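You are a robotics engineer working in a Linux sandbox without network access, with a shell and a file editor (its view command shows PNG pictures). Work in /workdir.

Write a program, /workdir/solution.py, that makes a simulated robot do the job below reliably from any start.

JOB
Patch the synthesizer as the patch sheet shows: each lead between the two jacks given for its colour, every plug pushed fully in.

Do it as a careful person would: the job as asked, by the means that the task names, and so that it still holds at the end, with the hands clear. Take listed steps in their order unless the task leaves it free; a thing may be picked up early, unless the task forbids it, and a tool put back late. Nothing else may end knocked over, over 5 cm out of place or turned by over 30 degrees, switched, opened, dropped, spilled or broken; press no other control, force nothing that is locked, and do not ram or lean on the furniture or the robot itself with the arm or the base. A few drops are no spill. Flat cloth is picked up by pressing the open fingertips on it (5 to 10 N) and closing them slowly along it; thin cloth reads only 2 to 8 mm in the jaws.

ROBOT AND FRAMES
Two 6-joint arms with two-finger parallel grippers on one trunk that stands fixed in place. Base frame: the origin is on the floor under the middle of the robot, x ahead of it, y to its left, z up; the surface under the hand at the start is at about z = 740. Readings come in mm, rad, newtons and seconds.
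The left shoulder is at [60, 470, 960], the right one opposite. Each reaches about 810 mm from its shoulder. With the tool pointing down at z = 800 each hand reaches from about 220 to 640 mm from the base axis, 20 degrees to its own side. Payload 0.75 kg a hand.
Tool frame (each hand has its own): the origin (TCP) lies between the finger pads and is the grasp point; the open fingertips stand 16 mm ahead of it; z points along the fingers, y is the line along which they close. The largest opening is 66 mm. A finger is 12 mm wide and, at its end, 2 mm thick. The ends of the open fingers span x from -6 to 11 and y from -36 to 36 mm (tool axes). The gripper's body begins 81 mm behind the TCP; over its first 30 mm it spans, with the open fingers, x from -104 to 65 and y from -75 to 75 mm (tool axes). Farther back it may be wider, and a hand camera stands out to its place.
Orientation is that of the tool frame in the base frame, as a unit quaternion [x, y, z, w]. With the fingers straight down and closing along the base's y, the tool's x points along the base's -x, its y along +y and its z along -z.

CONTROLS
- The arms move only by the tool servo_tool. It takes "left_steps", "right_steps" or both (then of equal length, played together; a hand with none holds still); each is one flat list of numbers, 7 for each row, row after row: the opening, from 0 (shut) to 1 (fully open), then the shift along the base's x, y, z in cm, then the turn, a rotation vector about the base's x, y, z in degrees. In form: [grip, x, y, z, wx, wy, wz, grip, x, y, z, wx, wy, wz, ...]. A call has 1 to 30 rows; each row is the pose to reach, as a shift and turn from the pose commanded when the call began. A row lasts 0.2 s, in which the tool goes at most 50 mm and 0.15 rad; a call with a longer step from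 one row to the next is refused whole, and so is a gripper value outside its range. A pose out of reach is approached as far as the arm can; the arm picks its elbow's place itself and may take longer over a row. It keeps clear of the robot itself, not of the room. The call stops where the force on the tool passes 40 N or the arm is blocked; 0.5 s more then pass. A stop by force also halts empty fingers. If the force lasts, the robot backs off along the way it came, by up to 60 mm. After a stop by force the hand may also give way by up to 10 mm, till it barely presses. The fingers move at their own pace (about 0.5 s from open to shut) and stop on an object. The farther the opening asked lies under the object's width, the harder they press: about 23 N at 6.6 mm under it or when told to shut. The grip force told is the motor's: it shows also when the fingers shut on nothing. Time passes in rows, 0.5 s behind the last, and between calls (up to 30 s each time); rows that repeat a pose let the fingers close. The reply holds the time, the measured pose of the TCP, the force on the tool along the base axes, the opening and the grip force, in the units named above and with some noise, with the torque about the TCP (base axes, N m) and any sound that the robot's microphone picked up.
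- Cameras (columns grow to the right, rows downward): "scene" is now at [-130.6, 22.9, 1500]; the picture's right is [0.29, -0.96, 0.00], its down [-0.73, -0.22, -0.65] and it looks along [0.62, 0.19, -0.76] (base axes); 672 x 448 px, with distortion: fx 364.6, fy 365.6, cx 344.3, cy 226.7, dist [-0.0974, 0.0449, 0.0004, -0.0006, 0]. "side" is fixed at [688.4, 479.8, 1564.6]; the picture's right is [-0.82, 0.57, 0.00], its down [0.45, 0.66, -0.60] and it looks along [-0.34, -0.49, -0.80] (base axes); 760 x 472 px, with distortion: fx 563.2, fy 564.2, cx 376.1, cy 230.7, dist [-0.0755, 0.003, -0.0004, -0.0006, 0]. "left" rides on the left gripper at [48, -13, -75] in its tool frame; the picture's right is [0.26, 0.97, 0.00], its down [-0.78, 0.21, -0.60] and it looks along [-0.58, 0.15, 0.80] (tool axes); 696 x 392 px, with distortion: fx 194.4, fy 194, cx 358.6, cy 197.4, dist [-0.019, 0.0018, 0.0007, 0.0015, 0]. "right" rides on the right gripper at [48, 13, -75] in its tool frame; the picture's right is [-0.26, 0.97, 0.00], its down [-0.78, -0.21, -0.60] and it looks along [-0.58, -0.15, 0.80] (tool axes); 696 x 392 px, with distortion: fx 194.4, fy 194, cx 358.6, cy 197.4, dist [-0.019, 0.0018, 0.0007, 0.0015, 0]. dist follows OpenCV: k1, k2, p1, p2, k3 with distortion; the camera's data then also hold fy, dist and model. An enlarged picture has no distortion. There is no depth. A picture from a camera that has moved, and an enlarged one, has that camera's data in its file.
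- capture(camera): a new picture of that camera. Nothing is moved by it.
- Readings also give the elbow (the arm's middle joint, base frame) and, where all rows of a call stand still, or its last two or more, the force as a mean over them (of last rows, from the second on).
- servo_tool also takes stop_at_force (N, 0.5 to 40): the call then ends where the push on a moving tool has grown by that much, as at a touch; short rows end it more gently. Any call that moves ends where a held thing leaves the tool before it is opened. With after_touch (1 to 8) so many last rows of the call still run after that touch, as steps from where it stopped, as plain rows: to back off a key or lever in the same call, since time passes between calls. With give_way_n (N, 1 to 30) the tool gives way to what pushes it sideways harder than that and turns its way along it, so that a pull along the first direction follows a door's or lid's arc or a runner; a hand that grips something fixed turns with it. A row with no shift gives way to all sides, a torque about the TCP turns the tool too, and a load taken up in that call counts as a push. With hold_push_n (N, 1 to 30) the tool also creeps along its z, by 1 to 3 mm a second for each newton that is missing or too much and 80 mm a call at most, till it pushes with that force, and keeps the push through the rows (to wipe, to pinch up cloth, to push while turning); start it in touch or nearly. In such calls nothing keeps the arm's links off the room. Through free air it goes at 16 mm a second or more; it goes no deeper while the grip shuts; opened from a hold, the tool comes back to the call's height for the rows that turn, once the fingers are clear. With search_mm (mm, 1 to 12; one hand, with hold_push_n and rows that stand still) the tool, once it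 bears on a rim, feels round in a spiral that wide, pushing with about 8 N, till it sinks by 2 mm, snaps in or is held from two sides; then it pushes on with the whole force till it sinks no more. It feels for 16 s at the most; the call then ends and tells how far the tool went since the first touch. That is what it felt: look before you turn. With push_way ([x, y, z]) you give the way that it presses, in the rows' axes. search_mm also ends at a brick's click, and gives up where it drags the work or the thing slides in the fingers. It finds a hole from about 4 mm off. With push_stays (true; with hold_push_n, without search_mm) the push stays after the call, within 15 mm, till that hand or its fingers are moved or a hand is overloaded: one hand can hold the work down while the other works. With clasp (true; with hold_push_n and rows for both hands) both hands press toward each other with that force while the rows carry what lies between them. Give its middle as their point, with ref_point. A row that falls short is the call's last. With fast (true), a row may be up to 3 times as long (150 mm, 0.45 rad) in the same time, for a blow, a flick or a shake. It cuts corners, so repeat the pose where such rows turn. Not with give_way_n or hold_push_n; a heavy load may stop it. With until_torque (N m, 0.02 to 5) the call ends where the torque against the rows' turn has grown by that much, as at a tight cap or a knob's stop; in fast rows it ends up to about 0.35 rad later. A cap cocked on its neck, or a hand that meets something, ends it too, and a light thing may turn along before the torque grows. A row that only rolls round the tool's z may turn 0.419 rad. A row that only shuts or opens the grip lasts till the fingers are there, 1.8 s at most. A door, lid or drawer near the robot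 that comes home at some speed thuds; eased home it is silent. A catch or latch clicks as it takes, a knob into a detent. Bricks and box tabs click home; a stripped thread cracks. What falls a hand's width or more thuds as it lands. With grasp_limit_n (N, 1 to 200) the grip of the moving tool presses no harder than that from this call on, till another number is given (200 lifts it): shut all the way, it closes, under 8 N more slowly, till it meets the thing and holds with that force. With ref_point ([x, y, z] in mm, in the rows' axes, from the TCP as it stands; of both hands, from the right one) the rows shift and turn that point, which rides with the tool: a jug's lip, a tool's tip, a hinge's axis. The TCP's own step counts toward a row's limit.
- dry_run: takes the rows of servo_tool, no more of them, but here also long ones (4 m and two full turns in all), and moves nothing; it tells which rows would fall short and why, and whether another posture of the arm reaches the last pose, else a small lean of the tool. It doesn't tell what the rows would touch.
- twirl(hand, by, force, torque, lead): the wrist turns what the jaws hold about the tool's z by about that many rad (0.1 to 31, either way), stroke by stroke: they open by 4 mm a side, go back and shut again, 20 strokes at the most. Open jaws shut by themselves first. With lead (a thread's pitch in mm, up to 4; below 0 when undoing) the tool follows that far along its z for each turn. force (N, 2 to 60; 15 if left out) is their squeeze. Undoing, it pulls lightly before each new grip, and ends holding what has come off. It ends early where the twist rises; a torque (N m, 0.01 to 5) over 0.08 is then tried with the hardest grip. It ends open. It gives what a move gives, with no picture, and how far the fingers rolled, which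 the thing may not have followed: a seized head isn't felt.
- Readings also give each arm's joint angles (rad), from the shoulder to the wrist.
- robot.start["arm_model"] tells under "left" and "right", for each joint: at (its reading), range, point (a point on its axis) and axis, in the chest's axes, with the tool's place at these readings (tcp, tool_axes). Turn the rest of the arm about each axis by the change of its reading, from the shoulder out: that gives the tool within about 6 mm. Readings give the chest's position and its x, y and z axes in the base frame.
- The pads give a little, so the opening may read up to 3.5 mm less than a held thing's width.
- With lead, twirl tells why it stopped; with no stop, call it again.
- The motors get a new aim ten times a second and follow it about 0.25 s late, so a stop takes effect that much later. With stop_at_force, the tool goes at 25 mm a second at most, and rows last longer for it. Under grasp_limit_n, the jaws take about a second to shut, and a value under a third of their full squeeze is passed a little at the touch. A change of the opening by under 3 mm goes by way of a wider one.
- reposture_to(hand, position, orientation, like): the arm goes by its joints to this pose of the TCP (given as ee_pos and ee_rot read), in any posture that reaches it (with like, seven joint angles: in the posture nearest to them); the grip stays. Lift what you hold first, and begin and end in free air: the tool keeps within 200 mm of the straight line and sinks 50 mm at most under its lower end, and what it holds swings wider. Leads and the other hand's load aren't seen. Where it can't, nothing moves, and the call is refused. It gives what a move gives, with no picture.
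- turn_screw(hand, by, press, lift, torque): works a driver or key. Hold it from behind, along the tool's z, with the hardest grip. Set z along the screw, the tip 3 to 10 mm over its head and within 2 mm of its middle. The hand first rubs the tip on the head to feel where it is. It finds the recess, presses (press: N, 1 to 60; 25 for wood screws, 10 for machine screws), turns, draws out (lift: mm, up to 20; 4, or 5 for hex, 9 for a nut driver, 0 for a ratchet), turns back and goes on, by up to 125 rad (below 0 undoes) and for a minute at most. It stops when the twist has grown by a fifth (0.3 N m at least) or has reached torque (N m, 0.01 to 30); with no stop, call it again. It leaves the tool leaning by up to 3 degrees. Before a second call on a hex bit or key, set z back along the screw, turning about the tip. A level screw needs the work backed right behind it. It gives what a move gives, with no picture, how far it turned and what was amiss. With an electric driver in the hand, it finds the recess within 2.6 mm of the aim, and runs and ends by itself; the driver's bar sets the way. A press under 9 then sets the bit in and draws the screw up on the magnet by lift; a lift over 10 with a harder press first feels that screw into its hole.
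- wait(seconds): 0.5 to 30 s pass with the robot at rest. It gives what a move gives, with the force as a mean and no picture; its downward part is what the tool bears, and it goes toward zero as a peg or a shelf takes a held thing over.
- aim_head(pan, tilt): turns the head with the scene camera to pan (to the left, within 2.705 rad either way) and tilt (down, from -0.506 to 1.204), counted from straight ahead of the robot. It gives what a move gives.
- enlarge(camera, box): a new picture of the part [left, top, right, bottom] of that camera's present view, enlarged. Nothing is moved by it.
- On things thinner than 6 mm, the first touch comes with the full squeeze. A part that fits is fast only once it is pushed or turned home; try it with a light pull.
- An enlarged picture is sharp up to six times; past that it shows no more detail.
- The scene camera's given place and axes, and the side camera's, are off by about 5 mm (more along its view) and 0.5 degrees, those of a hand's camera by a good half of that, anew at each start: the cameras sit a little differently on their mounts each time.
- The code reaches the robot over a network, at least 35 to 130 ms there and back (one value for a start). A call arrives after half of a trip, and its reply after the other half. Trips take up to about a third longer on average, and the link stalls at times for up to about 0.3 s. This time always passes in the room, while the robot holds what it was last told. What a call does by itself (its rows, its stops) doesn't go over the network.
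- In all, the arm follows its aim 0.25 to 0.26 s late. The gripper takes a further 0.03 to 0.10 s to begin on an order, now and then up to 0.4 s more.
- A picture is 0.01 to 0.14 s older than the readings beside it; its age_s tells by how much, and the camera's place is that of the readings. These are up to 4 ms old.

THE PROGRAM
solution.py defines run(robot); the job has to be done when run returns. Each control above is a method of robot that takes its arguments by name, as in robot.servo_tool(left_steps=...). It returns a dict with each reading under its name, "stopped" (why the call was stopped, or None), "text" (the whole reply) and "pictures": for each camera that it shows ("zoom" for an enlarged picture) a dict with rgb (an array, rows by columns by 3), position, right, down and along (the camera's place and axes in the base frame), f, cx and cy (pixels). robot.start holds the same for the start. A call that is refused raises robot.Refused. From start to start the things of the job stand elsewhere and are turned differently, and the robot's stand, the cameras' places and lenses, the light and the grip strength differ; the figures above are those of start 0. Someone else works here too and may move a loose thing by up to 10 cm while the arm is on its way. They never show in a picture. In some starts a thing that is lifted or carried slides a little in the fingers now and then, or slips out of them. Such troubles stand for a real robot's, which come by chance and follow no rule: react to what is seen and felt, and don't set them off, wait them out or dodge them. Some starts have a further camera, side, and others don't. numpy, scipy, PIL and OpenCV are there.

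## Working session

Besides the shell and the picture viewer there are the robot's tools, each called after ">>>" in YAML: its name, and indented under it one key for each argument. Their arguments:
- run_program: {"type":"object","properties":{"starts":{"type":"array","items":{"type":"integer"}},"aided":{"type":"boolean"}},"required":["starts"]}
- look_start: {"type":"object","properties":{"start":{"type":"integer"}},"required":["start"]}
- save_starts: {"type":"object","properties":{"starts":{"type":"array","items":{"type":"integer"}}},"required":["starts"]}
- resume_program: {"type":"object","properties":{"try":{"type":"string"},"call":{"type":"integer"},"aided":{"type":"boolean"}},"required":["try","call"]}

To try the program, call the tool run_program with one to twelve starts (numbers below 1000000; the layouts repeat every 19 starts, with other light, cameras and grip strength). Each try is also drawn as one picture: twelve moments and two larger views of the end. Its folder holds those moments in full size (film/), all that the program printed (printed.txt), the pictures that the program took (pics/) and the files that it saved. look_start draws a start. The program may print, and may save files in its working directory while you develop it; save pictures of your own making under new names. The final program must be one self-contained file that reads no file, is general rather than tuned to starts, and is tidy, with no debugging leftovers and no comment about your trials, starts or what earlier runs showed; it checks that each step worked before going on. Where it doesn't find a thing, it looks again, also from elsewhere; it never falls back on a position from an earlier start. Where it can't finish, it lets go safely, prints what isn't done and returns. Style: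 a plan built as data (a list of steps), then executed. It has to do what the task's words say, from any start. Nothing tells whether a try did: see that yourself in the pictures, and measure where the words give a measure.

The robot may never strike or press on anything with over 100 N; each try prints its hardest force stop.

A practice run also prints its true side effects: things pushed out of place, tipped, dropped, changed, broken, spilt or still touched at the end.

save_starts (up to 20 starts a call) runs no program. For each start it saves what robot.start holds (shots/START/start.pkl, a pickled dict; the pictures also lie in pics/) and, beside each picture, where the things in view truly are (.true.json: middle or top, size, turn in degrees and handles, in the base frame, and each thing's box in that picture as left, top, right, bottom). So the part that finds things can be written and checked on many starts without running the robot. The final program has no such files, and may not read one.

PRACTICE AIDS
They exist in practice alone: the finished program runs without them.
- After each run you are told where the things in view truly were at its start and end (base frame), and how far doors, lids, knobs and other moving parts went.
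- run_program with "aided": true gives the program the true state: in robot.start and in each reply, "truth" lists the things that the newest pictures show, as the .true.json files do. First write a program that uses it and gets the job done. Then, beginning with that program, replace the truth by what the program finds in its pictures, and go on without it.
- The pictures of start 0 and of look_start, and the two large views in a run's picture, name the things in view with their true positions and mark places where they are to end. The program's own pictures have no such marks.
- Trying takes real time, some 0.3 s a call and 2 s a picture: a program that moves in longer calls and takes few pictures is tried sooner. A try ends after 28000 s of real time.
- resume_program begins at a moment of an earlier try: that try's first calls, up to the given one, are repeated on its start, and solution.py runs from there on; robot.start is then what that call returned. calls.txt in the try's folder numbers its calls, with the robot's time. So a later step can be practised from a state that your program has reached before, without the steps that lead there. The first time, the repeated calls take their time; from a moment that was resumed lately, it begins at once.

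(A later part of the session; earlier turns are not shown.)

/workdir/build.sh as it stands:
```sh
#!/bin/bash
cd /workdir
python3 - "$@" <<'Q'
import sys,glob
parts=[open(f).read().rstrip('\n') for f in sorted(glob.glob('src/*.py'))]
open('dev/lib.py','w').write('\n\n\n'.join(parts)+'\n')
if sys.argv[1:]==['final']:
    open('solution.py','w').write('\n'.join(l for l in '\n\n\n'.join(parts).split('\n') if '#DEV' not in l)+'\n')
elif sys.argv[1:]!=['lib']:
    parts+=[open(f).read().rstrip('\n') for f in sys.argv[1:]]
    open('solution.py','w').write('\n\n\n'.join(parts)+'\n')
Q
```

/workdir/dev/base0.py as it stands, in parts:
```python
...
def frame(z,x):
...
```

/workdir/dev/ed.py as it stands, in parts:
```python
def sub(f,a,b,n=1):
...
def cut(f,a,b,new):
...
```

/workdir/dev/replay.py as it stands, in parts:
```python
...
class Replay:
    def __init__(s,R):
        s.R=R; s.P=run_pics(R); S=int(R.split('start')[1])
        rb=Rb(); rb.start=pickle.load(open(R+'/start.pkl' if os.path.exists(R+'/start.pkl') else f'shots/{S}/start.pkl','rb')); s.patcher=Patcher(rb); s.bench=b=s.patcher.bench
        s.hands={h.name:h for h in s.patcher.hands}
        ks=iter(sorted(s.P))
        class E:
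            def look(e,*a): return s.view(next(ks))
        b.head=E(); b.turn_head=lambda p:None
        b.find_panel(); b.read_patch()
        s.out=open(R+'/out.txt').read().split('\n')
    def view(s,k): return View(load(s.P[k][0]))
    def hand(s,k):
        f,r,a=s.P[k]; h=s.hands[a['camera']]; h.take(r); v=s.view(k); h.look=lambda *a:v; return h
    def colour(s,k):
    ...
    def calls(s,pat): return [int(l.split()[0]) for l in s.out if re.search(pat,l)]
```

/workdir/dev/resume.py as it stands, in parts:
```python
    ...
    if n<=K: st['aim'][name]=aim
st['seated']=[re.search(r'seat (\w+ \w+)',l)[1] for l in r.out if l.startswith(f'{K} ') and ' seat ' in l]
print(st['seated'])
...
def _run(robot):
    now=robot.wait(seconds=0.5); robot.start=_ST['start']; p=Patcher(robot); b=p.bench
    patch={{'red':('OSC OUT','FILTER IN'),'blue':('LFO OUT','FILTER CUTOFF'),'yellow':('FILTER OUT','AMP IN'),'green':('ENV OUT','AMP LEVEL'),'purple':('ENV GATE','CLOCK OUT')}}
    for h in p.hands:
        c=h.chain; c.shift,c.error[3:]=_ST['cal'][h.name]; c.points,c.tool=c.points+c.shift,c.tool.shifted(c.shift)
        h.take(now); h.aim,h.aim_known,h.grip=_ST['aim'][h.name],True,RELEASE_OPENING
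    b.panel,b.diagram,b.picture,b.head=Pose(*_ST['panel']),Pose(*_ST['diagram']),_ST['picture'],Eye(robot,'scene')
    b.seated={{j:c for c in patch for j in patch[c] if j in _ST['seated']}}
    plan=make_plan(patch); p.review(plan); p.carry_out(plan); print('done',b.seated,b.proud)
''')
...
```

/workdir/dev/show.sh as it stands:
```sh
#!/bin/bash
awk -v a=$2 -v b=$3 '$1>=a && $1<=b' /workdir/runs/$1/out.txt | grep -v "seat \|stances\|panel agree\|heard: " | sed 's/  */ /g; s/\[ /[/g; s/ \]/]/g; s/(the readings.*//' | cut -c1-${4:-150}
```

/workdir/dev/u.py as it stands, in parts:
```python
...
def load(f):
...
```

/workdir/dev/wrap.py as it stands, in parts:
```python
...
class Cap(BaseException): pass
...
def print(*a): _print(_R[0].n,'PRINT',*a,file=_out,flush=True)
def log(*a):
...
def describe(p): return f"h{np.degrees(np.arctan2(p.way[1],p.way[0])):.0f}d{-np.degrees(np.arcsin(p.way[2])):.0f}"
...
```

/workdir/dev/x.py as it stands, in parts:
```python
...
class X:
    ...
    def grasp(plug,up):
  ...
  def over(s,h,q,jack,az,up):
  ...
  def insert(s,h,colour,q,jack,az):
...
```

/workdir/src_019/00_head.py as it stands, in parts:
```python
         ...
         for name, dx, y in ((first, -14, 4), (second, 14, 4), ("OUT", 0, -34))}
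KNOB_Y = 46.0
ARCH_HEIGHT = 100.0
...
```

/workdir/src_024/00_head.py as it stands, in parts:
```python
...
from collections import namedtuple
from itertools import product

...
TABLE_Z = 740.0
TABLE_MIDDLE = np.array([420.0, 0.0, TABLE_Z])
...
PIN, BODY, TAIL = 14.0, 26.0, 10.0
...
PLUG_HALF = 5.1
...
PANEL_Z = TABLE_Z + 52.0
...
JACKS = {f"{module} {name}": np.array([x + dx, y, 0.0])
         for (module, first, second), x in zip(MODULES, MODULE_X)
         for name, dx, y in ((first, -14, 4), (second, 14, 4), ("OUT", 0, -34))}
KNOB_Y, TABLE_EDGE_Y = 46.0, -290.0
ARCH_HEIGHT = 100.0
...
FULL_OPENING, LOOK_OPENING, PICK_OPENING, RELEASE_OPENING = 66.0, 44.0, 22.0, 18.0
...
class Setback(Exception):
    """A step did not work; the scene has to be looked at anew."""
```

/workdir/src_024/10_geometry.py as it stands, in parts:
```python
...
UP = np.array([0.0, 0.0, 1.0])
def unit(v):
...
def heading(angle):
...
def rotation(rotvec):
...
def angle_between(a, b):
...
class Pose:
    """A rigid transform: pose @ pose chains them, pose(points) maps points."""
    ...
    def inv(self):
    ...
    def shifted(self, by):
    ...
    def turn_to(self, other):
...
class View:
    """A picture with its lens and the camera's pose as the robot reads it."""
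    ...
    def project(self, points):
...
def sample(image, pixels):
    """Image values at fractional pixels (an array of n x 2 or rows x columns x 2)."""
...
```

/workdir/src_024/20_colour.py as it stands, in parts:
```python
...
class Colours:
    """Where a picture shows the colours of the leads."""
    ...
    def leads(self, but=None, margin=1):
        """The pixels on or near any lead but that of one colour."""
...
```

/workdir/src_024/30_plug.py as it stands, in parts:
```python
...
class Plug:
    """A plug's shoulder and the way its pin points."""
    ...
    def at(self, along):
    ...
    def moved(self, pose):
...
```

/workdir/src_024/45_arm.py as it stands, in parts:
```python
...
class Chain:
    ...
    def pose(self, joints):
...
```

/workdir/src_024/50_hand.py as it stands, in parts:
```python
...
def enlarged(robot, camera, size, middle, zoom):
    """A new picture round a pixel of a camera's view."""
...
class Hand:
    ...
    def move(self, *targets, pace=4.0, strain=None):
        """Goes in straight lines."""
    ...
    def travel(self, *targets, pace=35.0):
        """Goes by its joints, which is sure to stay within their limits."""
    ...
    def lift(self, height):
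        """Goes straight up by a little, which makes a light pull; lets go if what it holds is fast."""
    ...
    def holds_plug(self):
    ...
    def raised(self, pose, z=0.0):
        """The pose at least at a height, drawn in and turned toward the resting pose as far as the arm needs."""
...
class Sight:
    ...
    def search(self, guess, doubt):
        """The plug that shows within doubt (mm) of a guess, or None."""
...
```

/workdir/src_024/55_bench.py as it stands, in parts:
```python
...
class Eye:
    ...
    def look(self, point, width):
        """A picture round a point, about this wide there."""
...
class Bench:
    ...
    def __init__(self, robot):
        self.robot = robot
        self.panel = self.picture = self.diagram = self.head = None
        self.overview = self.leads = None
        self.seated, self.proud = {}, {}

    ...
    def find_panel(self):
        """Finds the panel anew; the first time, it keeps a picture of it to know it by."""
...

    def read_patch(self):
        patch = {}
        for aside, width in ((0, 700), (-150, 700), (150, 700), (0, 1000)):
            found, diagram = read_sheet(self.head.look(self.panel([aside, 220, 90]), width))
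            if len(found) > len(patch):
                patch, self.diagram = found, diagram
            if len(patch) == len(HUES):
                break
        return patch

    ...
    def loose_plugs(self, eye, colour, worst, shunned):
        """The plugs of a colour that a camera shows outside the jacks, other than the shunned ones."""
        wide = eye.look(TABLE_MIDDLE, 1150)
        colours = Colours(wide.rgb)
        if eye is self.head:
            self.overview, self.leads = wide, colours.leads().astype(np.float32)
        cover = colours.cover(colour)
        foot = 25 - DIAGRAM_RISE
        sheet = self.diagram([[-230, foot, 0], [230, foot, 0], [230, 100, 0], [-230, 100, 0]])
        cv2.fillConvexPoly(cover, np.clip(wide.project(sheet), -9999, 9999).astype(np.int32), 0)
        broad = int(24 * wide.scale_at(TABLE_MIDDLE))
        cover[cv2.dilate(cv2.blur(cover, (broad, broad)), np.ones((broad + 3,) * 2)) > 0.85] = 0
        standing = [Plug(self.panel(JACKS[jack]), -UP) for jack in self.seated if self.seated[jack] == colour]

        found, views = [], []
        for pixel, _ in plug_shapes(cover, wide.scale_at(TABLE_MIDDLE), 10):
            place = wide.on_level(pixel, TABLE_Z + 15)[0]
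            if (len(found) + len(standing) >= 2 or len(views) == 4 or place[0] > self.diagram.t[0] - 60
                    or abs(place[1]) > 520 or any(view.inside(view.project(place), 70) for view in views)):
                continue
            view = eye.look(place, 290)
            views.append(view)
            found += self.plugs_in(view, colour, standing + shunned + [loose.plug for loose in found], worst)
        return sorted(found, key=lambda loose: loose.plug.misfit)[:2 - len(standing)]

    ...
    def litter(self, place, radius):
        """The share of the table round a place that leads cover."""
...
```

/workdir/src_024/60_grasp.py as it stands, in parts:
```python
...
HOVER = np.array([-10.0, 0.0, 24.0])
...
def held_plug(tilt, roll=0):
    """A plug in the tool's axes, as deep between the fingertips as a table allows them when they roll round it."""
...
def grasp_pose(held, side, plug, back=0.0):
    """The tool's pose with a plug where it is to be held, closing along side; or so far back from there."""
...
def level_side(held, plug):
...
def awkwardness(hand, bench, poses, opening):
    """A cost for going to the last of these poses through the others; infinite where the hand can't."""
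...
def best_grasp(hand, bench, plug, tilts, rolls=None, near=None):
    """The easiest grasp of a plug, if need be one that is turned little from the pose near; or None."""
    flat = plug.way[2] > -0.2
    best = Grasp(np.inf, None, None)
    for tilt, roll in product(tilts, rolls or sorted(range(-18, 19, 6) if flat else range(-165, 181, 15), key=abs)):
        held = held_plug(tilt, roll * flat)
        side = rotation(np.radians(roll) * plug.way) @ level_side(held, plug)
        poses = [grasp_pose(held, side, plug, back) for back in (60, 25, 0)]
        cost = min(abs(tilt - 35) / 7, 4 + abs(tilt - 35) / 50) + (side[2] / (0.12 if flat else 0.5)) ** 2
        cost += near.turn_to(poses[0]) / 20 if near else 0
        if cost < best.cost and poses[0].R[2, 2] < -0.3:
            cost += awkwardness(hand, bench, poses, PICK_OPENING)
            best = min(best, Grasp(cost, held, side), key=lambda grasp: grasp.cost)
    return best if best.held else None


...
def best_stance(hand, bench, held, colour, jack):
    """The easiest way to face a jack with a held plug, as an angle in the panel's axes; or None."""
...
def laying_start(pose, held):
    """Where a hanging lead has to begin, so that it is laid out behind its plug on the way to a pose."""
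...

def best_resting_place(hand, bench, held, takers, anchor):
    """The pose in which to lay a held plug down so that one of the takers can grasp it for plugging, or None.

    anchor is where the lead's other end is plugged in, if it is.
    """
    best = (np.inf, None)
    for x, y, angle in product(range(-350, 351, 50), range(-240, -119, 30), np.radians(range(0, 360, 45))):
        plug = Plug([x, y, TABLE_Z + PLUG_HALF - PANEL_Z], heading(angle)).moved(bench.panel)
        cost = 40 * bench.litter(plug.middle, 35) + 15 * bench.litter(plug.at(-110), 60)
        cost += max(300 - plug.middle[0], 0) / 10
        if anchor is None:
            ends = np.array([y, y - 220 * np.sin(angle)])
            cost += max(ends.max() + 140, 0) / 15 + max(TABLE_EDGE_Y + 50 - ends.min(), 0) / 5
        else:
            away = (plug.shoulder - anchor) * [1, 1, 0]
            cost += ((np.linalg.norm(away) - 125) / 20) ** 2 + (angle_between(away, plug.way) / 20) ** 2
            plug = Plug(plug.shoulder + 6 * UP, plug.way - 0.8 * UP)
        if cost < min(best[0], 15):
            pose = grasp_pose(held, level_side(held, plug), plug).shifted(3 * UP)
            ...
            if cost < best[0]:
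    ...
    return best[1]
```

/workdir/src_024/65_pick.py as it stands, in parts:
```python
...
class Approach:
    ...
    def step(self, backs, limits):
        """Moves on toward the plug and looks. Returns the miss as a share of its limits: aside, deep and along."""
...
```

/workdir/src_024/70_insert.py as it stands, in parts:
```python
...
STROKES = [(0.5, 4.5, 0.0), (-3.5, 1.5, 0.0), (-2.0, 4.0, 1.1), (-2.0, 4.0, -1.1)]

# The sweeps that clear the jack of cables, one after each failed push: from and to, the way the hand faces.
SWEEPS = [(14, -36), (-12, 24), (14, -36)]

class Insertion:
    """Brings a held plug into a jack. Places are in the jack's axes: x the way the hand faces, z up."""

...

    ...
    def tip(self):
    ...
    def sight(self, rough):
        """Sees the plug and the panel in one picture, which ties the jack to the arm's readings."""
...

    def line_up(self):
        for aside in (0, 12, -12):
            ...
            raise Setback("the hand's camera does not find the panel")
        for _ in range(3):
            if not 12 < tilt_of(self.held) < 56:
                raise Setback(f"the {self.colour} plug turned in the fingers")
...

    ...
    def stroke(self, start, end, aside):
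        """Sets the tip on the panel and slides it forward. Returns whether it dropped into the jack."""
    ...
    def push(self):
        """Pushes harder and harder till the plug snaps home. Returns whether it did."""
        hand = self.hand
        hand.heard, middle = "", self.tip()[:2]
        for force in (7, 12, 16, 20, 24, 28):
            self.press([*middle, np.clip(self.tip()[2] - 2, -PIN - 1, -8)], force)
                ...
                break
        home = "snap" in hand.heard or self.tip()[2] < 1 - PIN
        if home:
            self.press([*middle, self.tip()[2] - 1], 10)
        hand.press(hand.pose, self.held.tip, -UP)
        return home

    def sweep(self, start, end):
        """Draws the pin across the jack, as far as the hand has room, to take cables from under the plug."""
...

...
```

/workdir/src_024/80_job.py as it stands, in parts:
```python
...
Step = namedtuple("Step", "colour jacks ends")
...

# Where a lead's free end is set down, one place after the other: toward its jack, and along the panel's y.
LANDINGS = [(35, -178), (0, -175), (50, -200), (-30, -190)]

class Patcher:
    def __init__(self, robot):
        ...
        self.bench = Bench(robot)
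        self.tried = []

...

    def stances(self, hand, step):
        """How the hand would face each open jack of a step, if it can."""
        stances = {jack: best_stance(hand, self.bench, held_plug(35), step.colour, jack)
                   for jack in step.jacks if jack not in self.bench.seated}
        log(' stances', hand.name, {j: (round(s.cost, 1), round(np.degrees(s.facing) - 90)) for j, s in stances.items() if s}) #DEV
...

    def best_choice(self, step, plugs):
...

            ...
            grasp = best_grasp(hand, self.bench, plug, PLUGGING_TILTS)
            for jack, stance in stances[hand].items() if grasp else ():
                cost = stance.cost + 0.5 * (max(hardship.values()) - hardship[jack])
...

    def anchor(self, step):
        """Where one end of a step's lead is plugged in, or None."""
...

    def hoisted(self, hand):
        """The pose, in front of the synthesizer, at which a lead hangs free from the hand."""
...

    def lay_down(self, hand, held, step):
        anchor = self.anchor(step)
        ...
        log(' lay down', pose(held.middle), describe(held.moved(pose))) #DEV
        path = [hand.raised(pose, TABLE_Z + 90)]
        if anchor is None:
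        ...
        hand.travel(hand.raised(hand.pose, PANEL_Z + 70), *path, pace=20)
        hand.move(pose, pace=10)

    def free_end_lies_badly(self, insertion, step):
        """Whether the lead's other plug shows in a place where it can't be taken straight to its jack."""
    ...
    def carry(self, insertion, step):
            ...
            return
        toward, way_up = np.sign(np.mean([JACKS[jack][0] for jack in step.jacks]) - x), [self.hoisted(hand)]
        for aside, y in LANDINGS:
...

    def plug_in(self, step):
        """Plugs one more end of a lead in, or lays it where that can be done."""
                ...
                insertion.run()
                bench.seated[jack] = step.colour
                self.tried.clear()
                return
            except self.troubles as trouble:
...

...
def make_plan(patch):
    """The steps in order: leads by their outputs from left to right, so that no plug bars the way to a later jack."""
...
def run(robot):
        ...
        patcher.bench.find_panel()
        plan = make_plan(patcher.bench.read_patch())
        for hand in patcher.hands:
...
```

```bash
cd /workdir && cat > dev/exp_land.py <<'E'
VARIANTS=[(35,-134,0,70),(35,-175,0,70),(0,-110,45,70),(-20,-140,45,70),(70,-150,0,70),(30,-130,45,40),(35,-134,0,70)]
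def _carry(self,insertion,step):
    hand,(x,y0,_)=insertion.hand,JACKS[insertion.jack]; R0=hand.pose.R
    hover,near=insertion.pose(HOVER),hand.raised(insertion.pose(HOVER+[-35,0,15]))
    toward=np.sign(np.mean([JACKS[j][0] for j in step.jacks])-x); way_up=[self.hoisted(hand)]; P=self.bench.panel
    def shot():
        r=self.robot; cam='side' if 'side' in r.start['pictures'] else 'scene'
        v=View(r.start['pictures']['side']) if cam=='side' else self.bench.head.view
        enlarged(r,cam,v.size,v.project(P([x,-110,70])),2.0)
        T=r.log[-1][3]['truth']; pl=sorted([t for t in T if t['name']==step.colour+' plug'],key=lambda t:t['centre'][2]); ld=[t for t in T if t['name']==step.colour+' patch lead']
        rel=lambda t:((np.array(t['centre'])-pl[-1]['centre'])@P.R).astype(int).tolist()
        return f"free {rel(pl[0])} d{90-pl[0]['tilt']} mid {ld and rel(ld[0])}"
    log('EXP facing',round(np.degrees(np.arctan2(*(P.R.T@hover.R[:,2])[:2]))))
    for aside,y,roll,drop in VARIANTS:
        R=rotation(np.radians(toward*roll)*unit(hover.R[:,2]*[1,1,0]))@hover.R
        want=Pose(R,P([x+toward*aside,y0-10+y,0])); over=hand.raised(want,TABLE_Z+300)
        down=[hand.raised(over.shifted(-drop*UP)),near]
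        hand.travel(*way_up,over,over,over,pace=20); a=shot()
        hand.travel(*down,hover,pace=20); b=shot()
        log('EXP',(aside,y,roll,drop),'eased',int(np.linalg.norm((over.t-want.t)[:2])),int(over.turn_to(want)),a,'=>',b)
        way_up=[near,down[0],over,hand.raised(Pose(R0,over.t))]
    raise Cap()
Patcher.carry=_carry
E
python3 dev/resume.py 024_start26 161 120 && ./build.sh dev/wrap.py dev/state_blob.py dev/exp_land.py
```

```text
['ENV GATE', 'CLOCK OUT', 'LFO OUT', 'FILTER CUTOFF']
```

>>> resume_program:
  try: "024_start26"
  call: 161
  aided: true

```text
start 26: the program ran to its end; ended at 379 s after 51 calls; force stops 0; side effects: sy red b is still touched; picture: runs/025_start26/film.png
truly, at the start (base frame, mm): red patch lead middle [492.0, 259.0, 760.0]; red plug middle [416.0, 296.0, 745.0], turned 21.0 degrees; red plug middle [456.0, 304.0, 745.0], turned 5.0 degrees; blue patch lead middle [248.0, 127.0, 744.0]; blue plug middle [253.0, 222.0, 745.0], turned -16.0 degrees; blue plug middle [294.0, 208.0, 745.0], turned -16.0 degrees; yellow patch lead middle [347.0, -76.0, 742.0]; yellow plug middle [356.0, -169.0, 745.0], turned 172.0 degrees; yellow plug middle [313.0, -163.0, 745.0], turned 172.0 degrees; green patch lead middle [583.0, -230.0, 742.0]; green plug middle [491.0, -260.0, 745.0], turned 77.0 degrees; green plug middle [501.0, -217.0, 745.0], turned 77.0 degrees; purple patch lead middle [261.0, 29.0, 744.0]; purple plug middle [297.0, -57.0, 745.0], turned -170.0 degrees; purple plug middle [254.0, -64.0, 745.0], turned -170.0 degrees; amp knob middle [516.0, -73.0, 799.0], turned to 135.0 degrees (shut 0.0, open 270.0)
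truly, at the end (base frame, mm): red patch lead middle [394.0, 92.0, 802.0]; red plug middle [289.0, 87.0, 748.0], turned 92.0 degrees; red plug middle [427.0, 93.0, 840.0], turned 82.0 degrees; blue patch lead middle [490.0, 61.0, 854.0]; blue plug middle [437.0, 151.0, 803.0], turned -100.0 degrees; blue plug middle [474.0, -31.0, 803.0], turned -87.0 degrees; yellow patch lead middle [347.0, -76.0, 742.0]; yellow plug middle [356.0, -169.0, 745.0], turned 172.0 degrees; yellow plug middle [313.0, -163.0, 745.0], turned 172.0 degrees; green patch lead middle [583.0, -230.0, 742.0]; green plug middle [491.0, -260.0, 745.0], turned 77.0 degrees; green plug middle [501.0, -217.0, 745.0], turned 77.0 degrees; purple patch lead middle [477.0, 136.0, 858.0]; purple plug middle [437.0, 207.0, 803.0], turned 98.0 degrees; purple plug middle [475.0, 53.0, 803.0], turned 64.0 degrees; synthesizer middle [471.0, 67.0, 767.0], turned -90.0 degrees
truly, parts that move: amp knob turns from 0 (shut) to 270 (open) degrees: 135 at the start, 135 to 135 on the way, 135 at the end; clock knob turns from 0 (shut) to 270 (open) degrees: 135 at the start, 135 to 135 on the way, 135 at the end; lfo knob turns from 0 (shut) to 270 (open) degrees: 135 at the start, 135 to 135 on the way, 135 at the end; filter knob turns from 0 (shut) to 270 (open) degrees: 135 at the start, 135 to 135 on the way, 135 at the end; brown mailer front wall turns from 90 (shut) to 0 (open) degrees: 0 at the start, 0 to 0 on the way, 0 at the end; envelope knob turns from 0 (shut) to 270 (open) degrees: 135 at the start, 135 to 135 on the way, 135 at the end
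```

```bash
cd /workdir && d=$(ls -d runs/* | tail -1); echo $d; grep "EXP\|SETBACK\|Trace" $d/out.txt | cut -c1-170
```

```text
runs/025_start26
16 EXP facing 0
21 EXP (35, -134, 0, 70) eased 0 0 free [-34, 53, -209] d54 mid [-14, 29, -65] => free [6, -82, -93] d13 mid [12, -9, -23]
26 EXP (35, -175, 0, 70) eased 0 0 free [-24, 37, -207] d55 mid [-7, 23, -64] => free [-4, -135, -93] d-3 mid [-11, -34, -36]
31 EXP (0, -110, 45, 70) eased 0 0 free [-4, 22, -216] d51 mid [13, 18, -71] => free [-22, -66, -94] d0 mid [15, -9, -31]
36 EXP (-20, -140, 45, 70) eased 0 0 free [-4, 32, -216] d53 mid [13, 21, -71] => free [-34, -84, -95] d0 mid [5, -14, -35]
41 EXP (70, -150, 0, 70) eased 0 0 free [-32, 31, -209] d54 mid [-9, 22, -65] => free [55, -98, -94] d-6 mid [32, -15, -26]
46 EXP (30, -130, 45, 40) eased 0 0 free [-7, 23, -216] d51 mid [13, 18, -71] => free [10, -71, -95] d0 mid [29, -10, -24]
51 EXP (35, -134, 0, 70) eased 0 0 free [-23, 25, -209] d53 mid [-5, 20, -65] => free [6, -137, -92] d-10 mid [1, -32, -38]
```

```bash
cd /workdir && R=runs/025_start26; python3 mont.py v/a.jpg 3 0.75 $R/c005.jpg $R/c019.jpg $R/c021.jpg $R/c029.jpg $R/c041.jpg runs/024_start26/c018.jpg
```

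```text
(no output)
```

View /workdir/v/a.jpg

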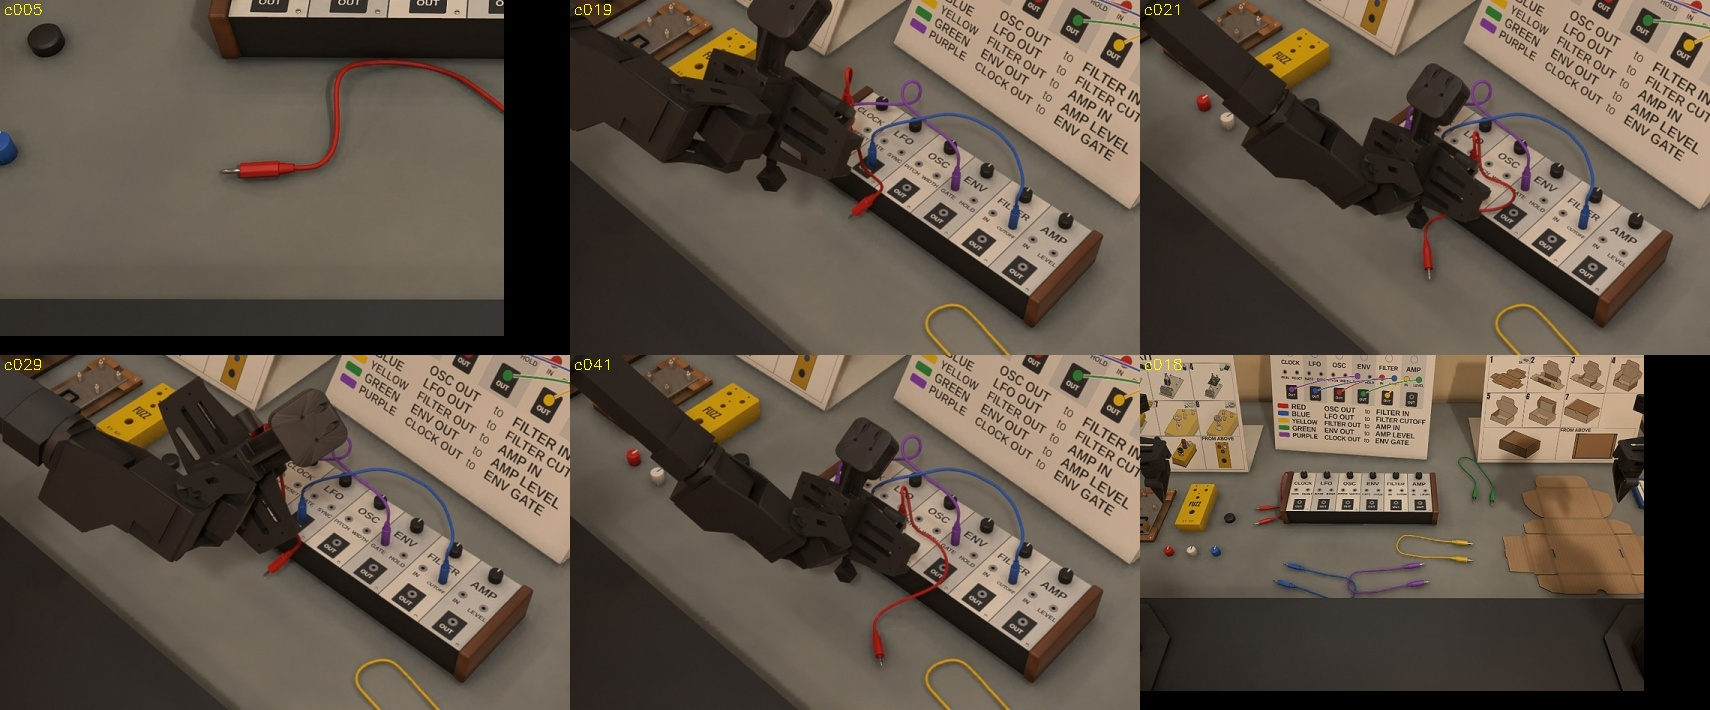

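```bash
cd /workdir && for r in 020 021; do grep -m1 " choice" runs/${r}_start11/out.txt | cut -c1-90; done; python3 - <<'E'
import cv2,glob,numpy as np
ims=[]
for s in range(19):
    ds=[d for d in sorted(glob.glob('runs/02[014]_start*')) if int(d.split('start')[1])%19==s]
    if not ds: continue
    d=ds[-1]; k=[int(l.split()[0]) for l in open(d+'/out.txt') if ' STEP ' in l][0]
    a=cv2.imread(f'{d}/c{k+1:03d}.jpg')[90:330,130:530].copy(); cv2.putText(a,str(s),(4,20),0,0.7,(0,255,255),2); ims.append(a)
while len(ims)%4: ims.append(ims[0]*0)
cv2.imwrite('v/a.jpg',np.vstack([np.hstack(ims[i:i+4]) for i in range(0,len(ims),4)]))
E
```

```text
19  choice right [ 344.6 -184.3  744.9] h-102d1 tilt 30 [-1.   0.2 -0.1] 4.0 ENV GATE
19  choice right [ 344.6 -184.3  744.8] h-102d1 tilt 30 [-1.   0.2 -0.1] 4.7 ENV GATE
```

View /workdir/v/a.jpg

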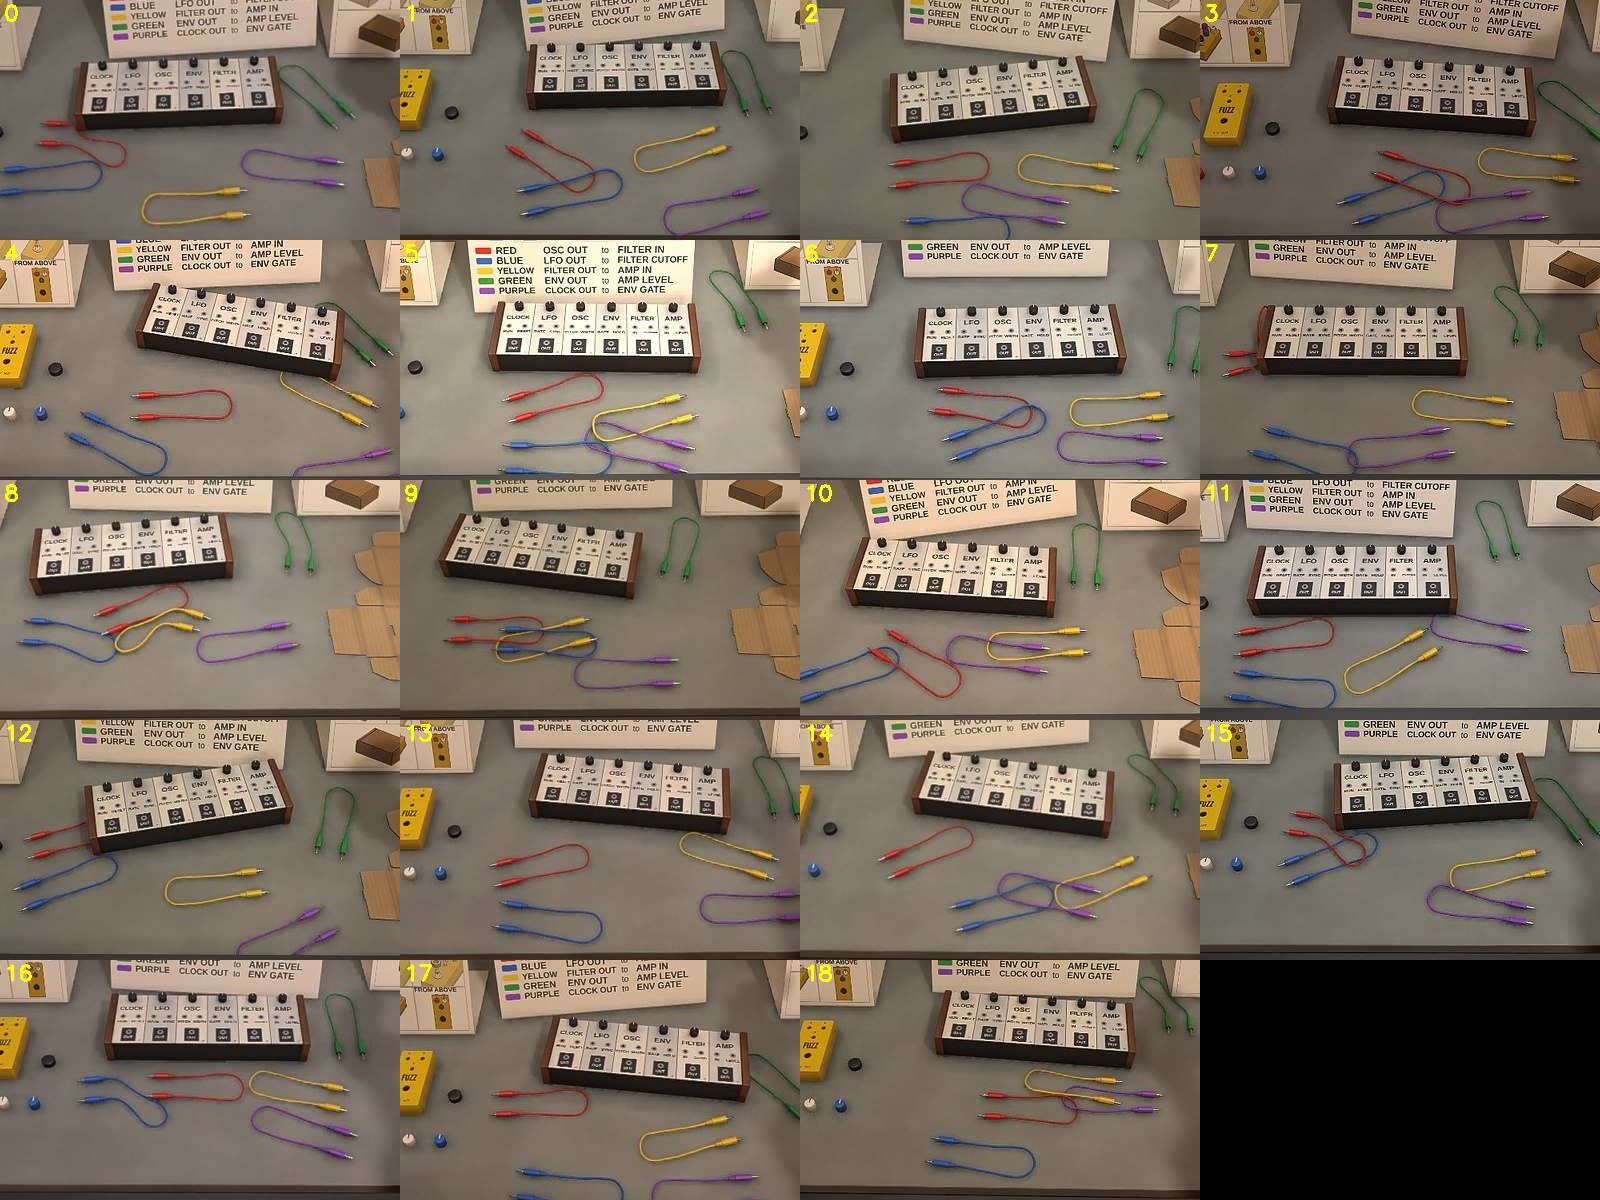

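```bash
cd /workdir && awk '$1==267 || $1==195|| $1==196' runs/024_start4/out.txt | grep "seat\|agree" | cut -c1-70; grep "seat FILTER IN" runs/024_start4/out.txt | cut -c1-60 | tr '\n' ';'; echo; dev/show.sh 024_start4 170 285 130 | grep "STEP\|lift\| 10 ->\| 28 ->\|choice\|pop\|lay down" | sed 's/Step(colour=//; s/jacks=.*ends//; s/ real.*//'; grep pop runs/024_start4/out.txt; python3 - <<'E'
import pickle
last=None
for n,_,_,r in pickle.load(open('/workdir/runs/024_start4/log.pkl','rb')):
    t=[x['centre'] for x in r.get('truth') or [] if x['name']=='red plug']
    if 185<n<285 and len(t)==2 and sorted(t)!=last: last=sorted(t); print(n,last)
E
```

```text
267   panel agree 75 [-0.1 -1.2 -1.2]
267   seat CLOCK OUT [ 0.1 -0.   0.5] 0.49
267   seat ENV GATE [ 0.1 -0.  -0.4] 0.48
267   seat LFO OUT [-0.1 -0.   0.3] 0.43
267   seat FILTER CUTOFF [-0.   0.  -0.5] 0.55
267   seat OSC OUT [ 0.2 -0.   0.2] 0.34
267   seat FILTER IN [-0.1  0.   3.2] 0.44
183   seat FILTER IN [-0.2  0.   2.5] 0.92;205   seat FILTER IN [ 0.1 -0.   3.7] 0.99;244   seat FILTER IN [-0.   0.   3.2] 0.63;267   seat FILTER IN [-0.1  0.   3.2] 0.44;295   seat FILTER IN [-0.1  0.  -0.7] 0.39;328   seat FILTER IN [-0.1  0.  -0.6] 0.42;358   seat FILTER IN [-0.1  0.  -0.7] 0.36;525   seat FILTER IN [-0.1  0.  -0.7] 0.39;560   seat FILTER IN [-0.1  0.  -0.7] 0.39;589   seat FILTER IN [-0.1  0.  -0.6] 0.32;
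177 press [0.1 -0.6 -15.] 28 -> [0.3 -0.5 -13.9] [1. 0.9 27.6] 
178 press [0.1 -0.6 -14.9] 10 -> [0.2 -0.5 -13.6] [-2.9 -1.5 15.] 
183 STEP 'red', =2)
185 choice right [425.5 -77.2 757.7] h155d35 tilt -15 [0.3 0.9 0.2] 7.5 None
197 lift -0.5 [2. 1.3 -2.2]
199 lay down [382.5 -88.7 762.2] h168d39
205 STEP 'red', =2)
208 choice right [387.1 -87.7 755.8] h-174d34 tilt 35 [-0.1 1. 0.] 0.4 OSC OUT
216 lift 1.8 [0.9 0.7 -2.1]
239 press [0.5 -0.3 -15.9] 10 -> [0.5 -0.6 -15.] [-1.2 -1.4 11.8] snap
244 STEP 'green', =1)
246 choice right [478.1 -328. 745.1] h-144d3 tilt -5 [-0.6 0.8 0.] 5.3 None
254 lift -0.0 [-0.6 -1.4 -2.7]
256 lay down [284.8 -207.7 748.1] h-102d-0
267 STEP 'red', =2)
267 choice right [470. -131.8 806.2] h-180d90 tilt 35 [0.5 0.9 0.] 0.5 FILTER IN
277 lift -0.3 [1.5 2.2 -2.5]
186 [[410.0, -66.0, 775.0], [486.0, -122.0, 807.0]]
196 [[410.0, -67.0, 775.0], [486.0, -122.0, 807.0]]
197 [[409.0, -67.0, 795.0], [486.0, -122.0, 807.0]]
198 [[409.0, -66.0, 827.0], [486.0, -122.0, 807.0]]
200 [[370.0, -78.0, 819.0], [486.0, -122.0, 807.0]]
201 [[371.0, -78.0, 762.0], [486.0, -122.0, 807.0]]
202 [[384.0, -78.0, 757.0], [486.0, -122.0, 807.0]]
215 [[385.0, -78.0, 757.0], [486.0, -122.0, 807.0]]
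216 [[387.0, -77.0, 778.0], [486.0, -122.0, 807.0]]
217 [[388.0, -76.0, 807.0], [486.0, -122.0, 807.0]]
219 [[453.0, -19.0, 838.0], [486.0, -122.0, 807.0]]
221 [[470.0, -18.0, 825.0], [486.0, -122.0, 807.0]]
223 [[471.0, -18.0, 822.0], [486.0, -122.0, 807.0]]
224 [[469.0, -19.0, 818.0], [486.0, -122.0, 807.0]]
225 [[469.0, -18.0, 816.0], [486.0, -122.0, 807.0]]
226 [[470.0, -18.0, 815.0], [486.0, -123.0, 807.0]]
227 [[470.0, -18.0, 816.0], [486.0, -122.0, 807.0]]
230 [[470.0, -18.0, 815.0], [486.0, -122.0, 807.0]]
231 [[467.0, -17.0, 821.0], [486.0, -122.0, 807.0]]
232 [[466.0, -18.0, 822.0], [486.0, -122.0, 807.0]]
233 [[466.0, -18.0, 817.0], [486.0, -122.0, 807.0]]
235 [[469.0, -19.0, 815.0], [486.0, -122.0, 807.0]]
236 [[469.0, -19.0, 810.0], [486.0, -122.0, 807.0]]
237 [[469.0, -19.0, 808.0], [486.0, -123.0, 807.0]]
238 [[469.0, -19.0, 803.0], [486.0, -123.0, 807.0]]
241 [[469.0, -19.0, 803.0], [486.0, -122.0, 807.0]]
242 [[470.0, -19.0, 803.0], [486.0, -122.0, 807.0]]
257 [[459.0, -17.0, 803.0], [467.0, -122.0, 807.0]]
277 [[459.0, -17.0, 803.0], [467.0, -121.0, 826.0]]
278 [[459.0, -17.0, 803.0], [467.0, -122.0, 856.0]]
280 [[453.0, -118.0, 841.0], [459.0, -17.0, 803.0]]
282 [[459.0, -17.0, 803.0], [466.0, -122.0, 824.0]]
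284 [[459.0, -17.0, 803.0], [468.0, -122.0, 820.0]]
```

```bash
cd /workdir && cat > dev/t44.py <<'E'
from replay import *
import glob
for s in range(19):
    d=[d for d in sorted(glob.glob('runs/02[014]_start*')) if int(d.split('start')[1])%19==s][-1]
    r=Replay(d); v=r.view(r.calls(' STEP ')[0]+1); P=r.bench.panel
    xs=np.arange(P.t[0]-150,150,-2.); e=[]
    for y0 in (-250,0,250):
        g=np.median([sample(v.grey,v.project([(x,y0+y,TABLE_Z) for x in xs])) for y in range(-40,41,10)],0)
        e.append(int(xs[np.argmin(g[3:]-g[:-3])+1]))
    print(s,int(P.t[0]),int(r.bench.diagram.t[0]),e,int(P.t[0]-e[1]),end=' | ')
E
python3 dev/t44.py
```

```text
0 490 724 [210, 294, 214] 196 | 1 534 764 [224, 226, 226] 308 | 2 479 734 [215, 215, 219] 264 | 3 485 741 [325, 227, 227] 258 | 4 500 736 [224, 224, 224] 276 | 5 484 663 [228, 230, 228] 254 | 6 474 766 [220, 222, 222] 252 | 7 474 754 [228, 226, 226] 248 | 8 540 790 [236, 236, 234] 304 | 9 535 802 [237, 235, 233] 300 | 10 481 732 [227, 227, 225] 254 | 11 476 724 [238, 238, 296] 238 | 12 510 738 [226, 228, 228] 282 | 13 540 795 [230, 228, 226] 312 | 14 541 791 [229, 231, 233] 310 | 15 545 752 [239, 241, 243] 304 | 16 555 753 [239, 241, 243] 314 | 17 480 737 [212, 212, 212] 268 | 18 552 770 [234, 238, 242] 314 | 
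```

```bash
cd /workdir && python3 - <<'E'
import sys; sys.path.insert(0,'dev')
from ed import *
sub('src/00_head.py',"KNOB_Y, TABLE_EDGE_Y = 46.0, -290.0","KNOB_Y = 46.0")
sub('src/00_head.py',"from itertools import product","from itertools import cycle, islice, product")
f='src/55_bench.py'
sub(f,"self.overview = self.leads = None","self.overview = self.leads = self.edge = None")
sub(f,"""            self.overview, self.leads = wide, colours.leads().astype(np.float32)
""","""            self.overview, self.leads = wide, colours.leads().astype(np.float32)
""")
sub(f,"    def read_patch(self):",'''    def find_edge(self):
        """Notes how near to the robot the table shows, along the base's x."""
        view = self.head.look(TABLE_MIDDLE, 1150)
        xs = np.arange(self.panel.t[0] - 160, 150, -2)
        grey = np.median(sample(view.grey, view.project([[(x, y, TABLE_Z) for x in xs] for y in range(-300, 301, 20)])), 0)
        self.edge = xs[np.argmin(grey[3:] - grey[:-3])]
        log('edge', self.edge) #DEV

    def read_patch(self):''')
sub(f,"""        grey = np.median(sample(view.grey, view.project([[(x, y, TABLE_Z) for x in xs] for y in range(-300, 301, 20)])), 0)
""","""        strips = [[(x, y, TABLE_Z) for x in xs] for y in range(-300, 301, 20)]
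        grey = np.median(sample(view.grey, view.project(strips)), 0)
""")
f='src/60_grasp.py'
sub(f,"cost = min(abs(tilt - 35) / 7, 4 + abs(tilt - 35) / 50) +","cost = min(((tilt - 35) / 6.5) ** 2, 5 + abs(tilt - 35) / 50) +")
cut(f,"def best_resting_place",None,'''def free_places(bench, anchor):
    """Plugs lying on the table, each with a cost for what their lead would come to lie on; cheapest first."""
    places = []
    for x, y, angle in product(range(-350, 351, 50), range(-210, -119, 30), np.radians(range(0, 360, 30))):
        plug = Plug([x, y, TABLE_Z + PLUG_HALF - PANEL_Z], heading(angle)).moved(bench.panel)
        cost = 40 * bench.litter(plug.middle, 35) + 15 * bench.litter(plug.at(-110), 60)
        if anchor is None:
            cost += max(y + 140, y - 220 * np.sin(angle) + 140, 0) / 15
            cost += max(bench.edge + 115 - plug.at([0, -220])[:, 0].min(), 0) ** 2 / 200
        else:
            away = (plug.shoulder - anchor) * [1, 1, 0]
            cost += ((np.linalg.norm(away) - 135) / 20) ** 2 + (angle_between(away, plug.way) / 25) ** 2
        places.append((cost, plug))
    return sorted(places, key=lambda place: place[0])


def best_resting_place(hand, bench, held, takers, anchor):
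    """The pose in which to lay a held plug down so that one of the takers can grasp it for plugging, or None.

    anchor is where the lead's other end is plugged in, if it is. The plug is then leant on its pin, and may fall flat.
    """
    def regrasping(plug, rolls):
        grasps = [best_grasp(taker, bench, plug, [35, 25], rolls) for taker in takers]
        return min([grasp.cost for grasp in grasps if grasp] + [10])

    best = (np.inf, None)
    for cost, lying in free_places(bench, anchor):
        if cost >= best[0]:
            break
        plug = lying if anchor is None else Plug(lying.shoulder + 6 * UP, lying.way - 0.7 * UP)
        pose = grasp_pose(held, level_side(held, plug), plug).shifted(3 * UP)
        cost += awkwardness(hand, bench, [pose.shifted(80 * UP), pose.shifted(3 * UP)], PICK_OPENING)
        if cost < best[0]:
            cost += regrasping(lying, [0]) + regrasping(plug, [0] if plug is lying else [0, -30, 30])
            best = min(best, (cost, pose), key=lambda place: place[0])
    log('  place cost', round(best[0], 1)) #DEV
    return best[1]
''')
f='src/70_insert.py'
cut(f,"# The sweeps that clear","class Insertion",'''# The ways in which the jack is swept clear of cables, one after each failed push: degrees from the way the hand faces.
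SWEEPS = [180, 0, 135, -135, 180]


''')
cut(f,"    def line_up(self):","        for _ in range(3):\n            if not 12",'''    def find_jack(self):
        for aside in (0, 12, -12):
            if aside:
                self.hand.move(self.pose(HOVER + [0, aside, 8]))
            if self.sight(rough=True):
                return
        raise Setback("the hand's camera does not find the panel")

    def line_up(self):
''')
sub(f,"""        hand.heard, middle = "", self.tip()[:2]
""","""        middle = self.tip()[:2]
""")
sub(f,"""        home = "snap" in hand.heard or self.tip()[2] < 1 - PIN
        if home:
""","""        if "snap" in hand.heard:
""")
sub(f,"        return home\n",'        return "snap" in hand.heard\n')
cut(f,"    def sweep(self",None,'''    def sweep(self, angle):
        """Draws the pin across the jack, as far as the hand has room, to take cables from under the plug."""
        poses = map(self.pose, np.outer(np.linspace(-14, 36, 11), heading(np.radians(angle))))
        poses = [pose for pose in poses if awkwardness(self.hand, self.bench, [pose], RELEASE_OPENING) < np.inf]
        if poses:
            self.hand.move(poses[0].shifted(10 * UP), poses[0], poses[-1], poses[-1].shifted(9 * UP))
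            log('  sweep', angle, len(poses), self.tip(), self.hand.force) #DEV

    def run(self):
        self.hand.heard, misses = "", 0
        self.find_jack()
        for angle in SWEEPS:
            self.line_up()
            sunk = any(self.stroke(*stroke) for stroke in STROKES)
            if sunk and self.push():
                return
            self.hand.lift(10 - self.tip()[2])
            misses += not sunk
            if misses == 2:
                break
            self.sweep(angle)
        raise Setback(f"the {self.colour} plug does not go into its jack")
''')
f='src/80_job.py'
cut(f,"# Where a lead's free end is set down","class Patcher",'''# The ways to set a lead's free end down, one after the other: how far toward its own jack, where along
# the panel's y, and by how many degrees the hand rolls, so that the cable hangs to that side.
LANDINGS = [(35, -185, 0), (130, -160, 40), (-130, -160, -40), (80, -185, 40)]


''')
sub(f,"self.tried = []","self.tried, self.landings = [], cycle(LANDINGS)")
sub(f,"""    def stances(self, hand, step):
        \"\"\"How the hand would face each open jack of a step, if it can.\"\"\"
        stances = {jack: best_stance(hand, self.bench, held_plug(35), step.colour, jack)
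""","""    def stances(self, hand, step, held=held_plug(35)):
        \"\"\"How the hand would face each open jack of a step, if it can.\"\"\"
        stances = {jack: best_stance(hand, self.bench, held, step.colour, jack)
""")
sub(f,"for jack, stance in stances[hand].items() if grasp else ():","for jack, stance in self.stances(hand, step, grasp.held).items() if grasp else ():")
cut(f,"    def hoisted(self, hand):","    def lay_down",'''    def hoisting(self, hand):
        """The way up, to peel a lead off whatever holds it, and on to where it hangs before the synthesizer."""
        x, y, z = self.bench.panel.inv()(hand.pose.t)
        place = self.bench.panel([x, min(y, -140), z])
        place[0] = max(place[0], self.bench.edge + 80)
        return [hand.raised(hand.pose, TABLE_Z + 220), hand.raised(Pose(hand.pose.R, place), TABLE_Z + 310)]

''')
cut(f,"        path = [hand.raised(pose, TABLE_Z + 90)]","        hand.move(pose, pace=10)",'''        path = [hand.raised(hand.pose, PANEL_Z + 70)]
        if anchor is None:
            path = [*self.hoisting(hand), *[hand.raised(laying_start(pose, held))] * 3]
        hand.travel(*path, hand.raised(pose, TABLE_Z + 90), pace=20)
''')
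cut(f,"        toward, way_up = ","    def plug_in",'''        toward, way_up = np.sign(np.mean([JACKS[jack][0] for jack in step.jacks]) - x), self.hoisting(hand)
        for aside, y, roll in islice(self.landings, len(LANDINGS)):
            R = rotation(np.radians(toward * roll) * insertion.frame.R[:, 0]) @ hover.R
            over = hand.raised(Pose(R, self.bench.panel([x + toward * aside, y, 0])), TABLE_Z + 300)
            way_down = [hand.raised(over.shifted(-70 * UP)), near]
            hand.travel(*way_up, over, over, over, *way_down, hover, pace=20)
            if not (hand.holds_plug() and self.free_end_lies_badly(insertion, step)):
                return
            way_up = [*way_down[::-1], over]

''')
sub(f,"""                bench.seated[jack] = step.colour
                self.tried.clear()
""","""                bench.seated[jack] = step.colour
                self.tried, self.landings = [], cycle(LANDINGS)
""")
sub(f,"        plan = make_plan(patcher.bench.read_patch())","        patcher.bench.find_edge()\n        plan = make_plan(patcher.bench.read_patch())")
sub('dev/resume.py',"    plan=make_plan(patch);","    b.find_edge(); plan=make_plan(patch);")
sub('dev/replay.py',"b.find_panel(); b.read_patch()","s.out=open(R+'/out.txt').read().split('\\n'); b.find_panel(); b.edge=228\n        if any(' edge ' in l for l in s.out[:5]): b.find_edge()\n        b.read_patch()")
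E
./build.sh final && python3 dev/names.py; cat > dev/t45.py <<'E'
from replay import *
import sys,glob
np.set_printoptions(precision=0,suppress=True)
lib.log=lambda *a: print(*a,end=' ') if 'place cost' in a[0] else None
for d in sorted(glob.glob('runs/024_start*')):
    r=Replay(d); b=r.bench; p=r.patcher; seated=[]
    for l in r.out:
        if 'panel agree' in l: seated=[]
        if ' seat ' in l: seated.append(re.search(r'seat (\w+ \w+)',l)[1])
        if ' STEP ' in l: k0=int(l.split()[0]); step=eval(l[l.index('Step('):l.index(' real')])
        if ' choice ' in l: hand=r.hands[l.split()[2]]
        m=re.search(r'held \[(.*?)\] tip \[(.*?)\] tilt (\S+)',l)
        if m: t=np.radians(float(m[3])); w=np.array([np.cos(t),0,np.sin(t)]); held=Plug(np.array([float(x) for x in m[2].split()])-PIN*w,w)
        if 'lay down' in l or 'SETBACK there is no place' in l and int(l.split()[0]) in (64,272):
            v=r.view(k0+1); b.overview,b.leads=v,Colours(v.rgb).leads().astype(np.float32); b.seated={j:'red' for j in seated}
            t0=time.time(); pose=best_resting_place(hand,b,held,[h for h in p.hands if p.stances(h,step)],p.anchor(step))
            print(d[14:],step.colour,step.ends,l[:48],'=>',pose and (pose(held.middle),describe(held.moved(pose))),round(time.time()-t0,1))
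E
python3 dev/t45.py | sed 's/array//; s/  */ /g'
```

```text
 place cost inf 11 purple 1 39 lay down [ 325.2 -171. 748.1] h90d-0 => None 1.0
 place cost 5.5 Traceback (most recent call last):
  File "/workdir/dev/t45.py", line 17, in <module>
    print(d[14:],step.colour,step.ends,l[:48],'=>',pose and (pose(held.middle),describe(held.moved(pose))),round(time.time()-t0,1))
                                                                               ^^^^^^^^
NameError: name 'describe' is not defined
```

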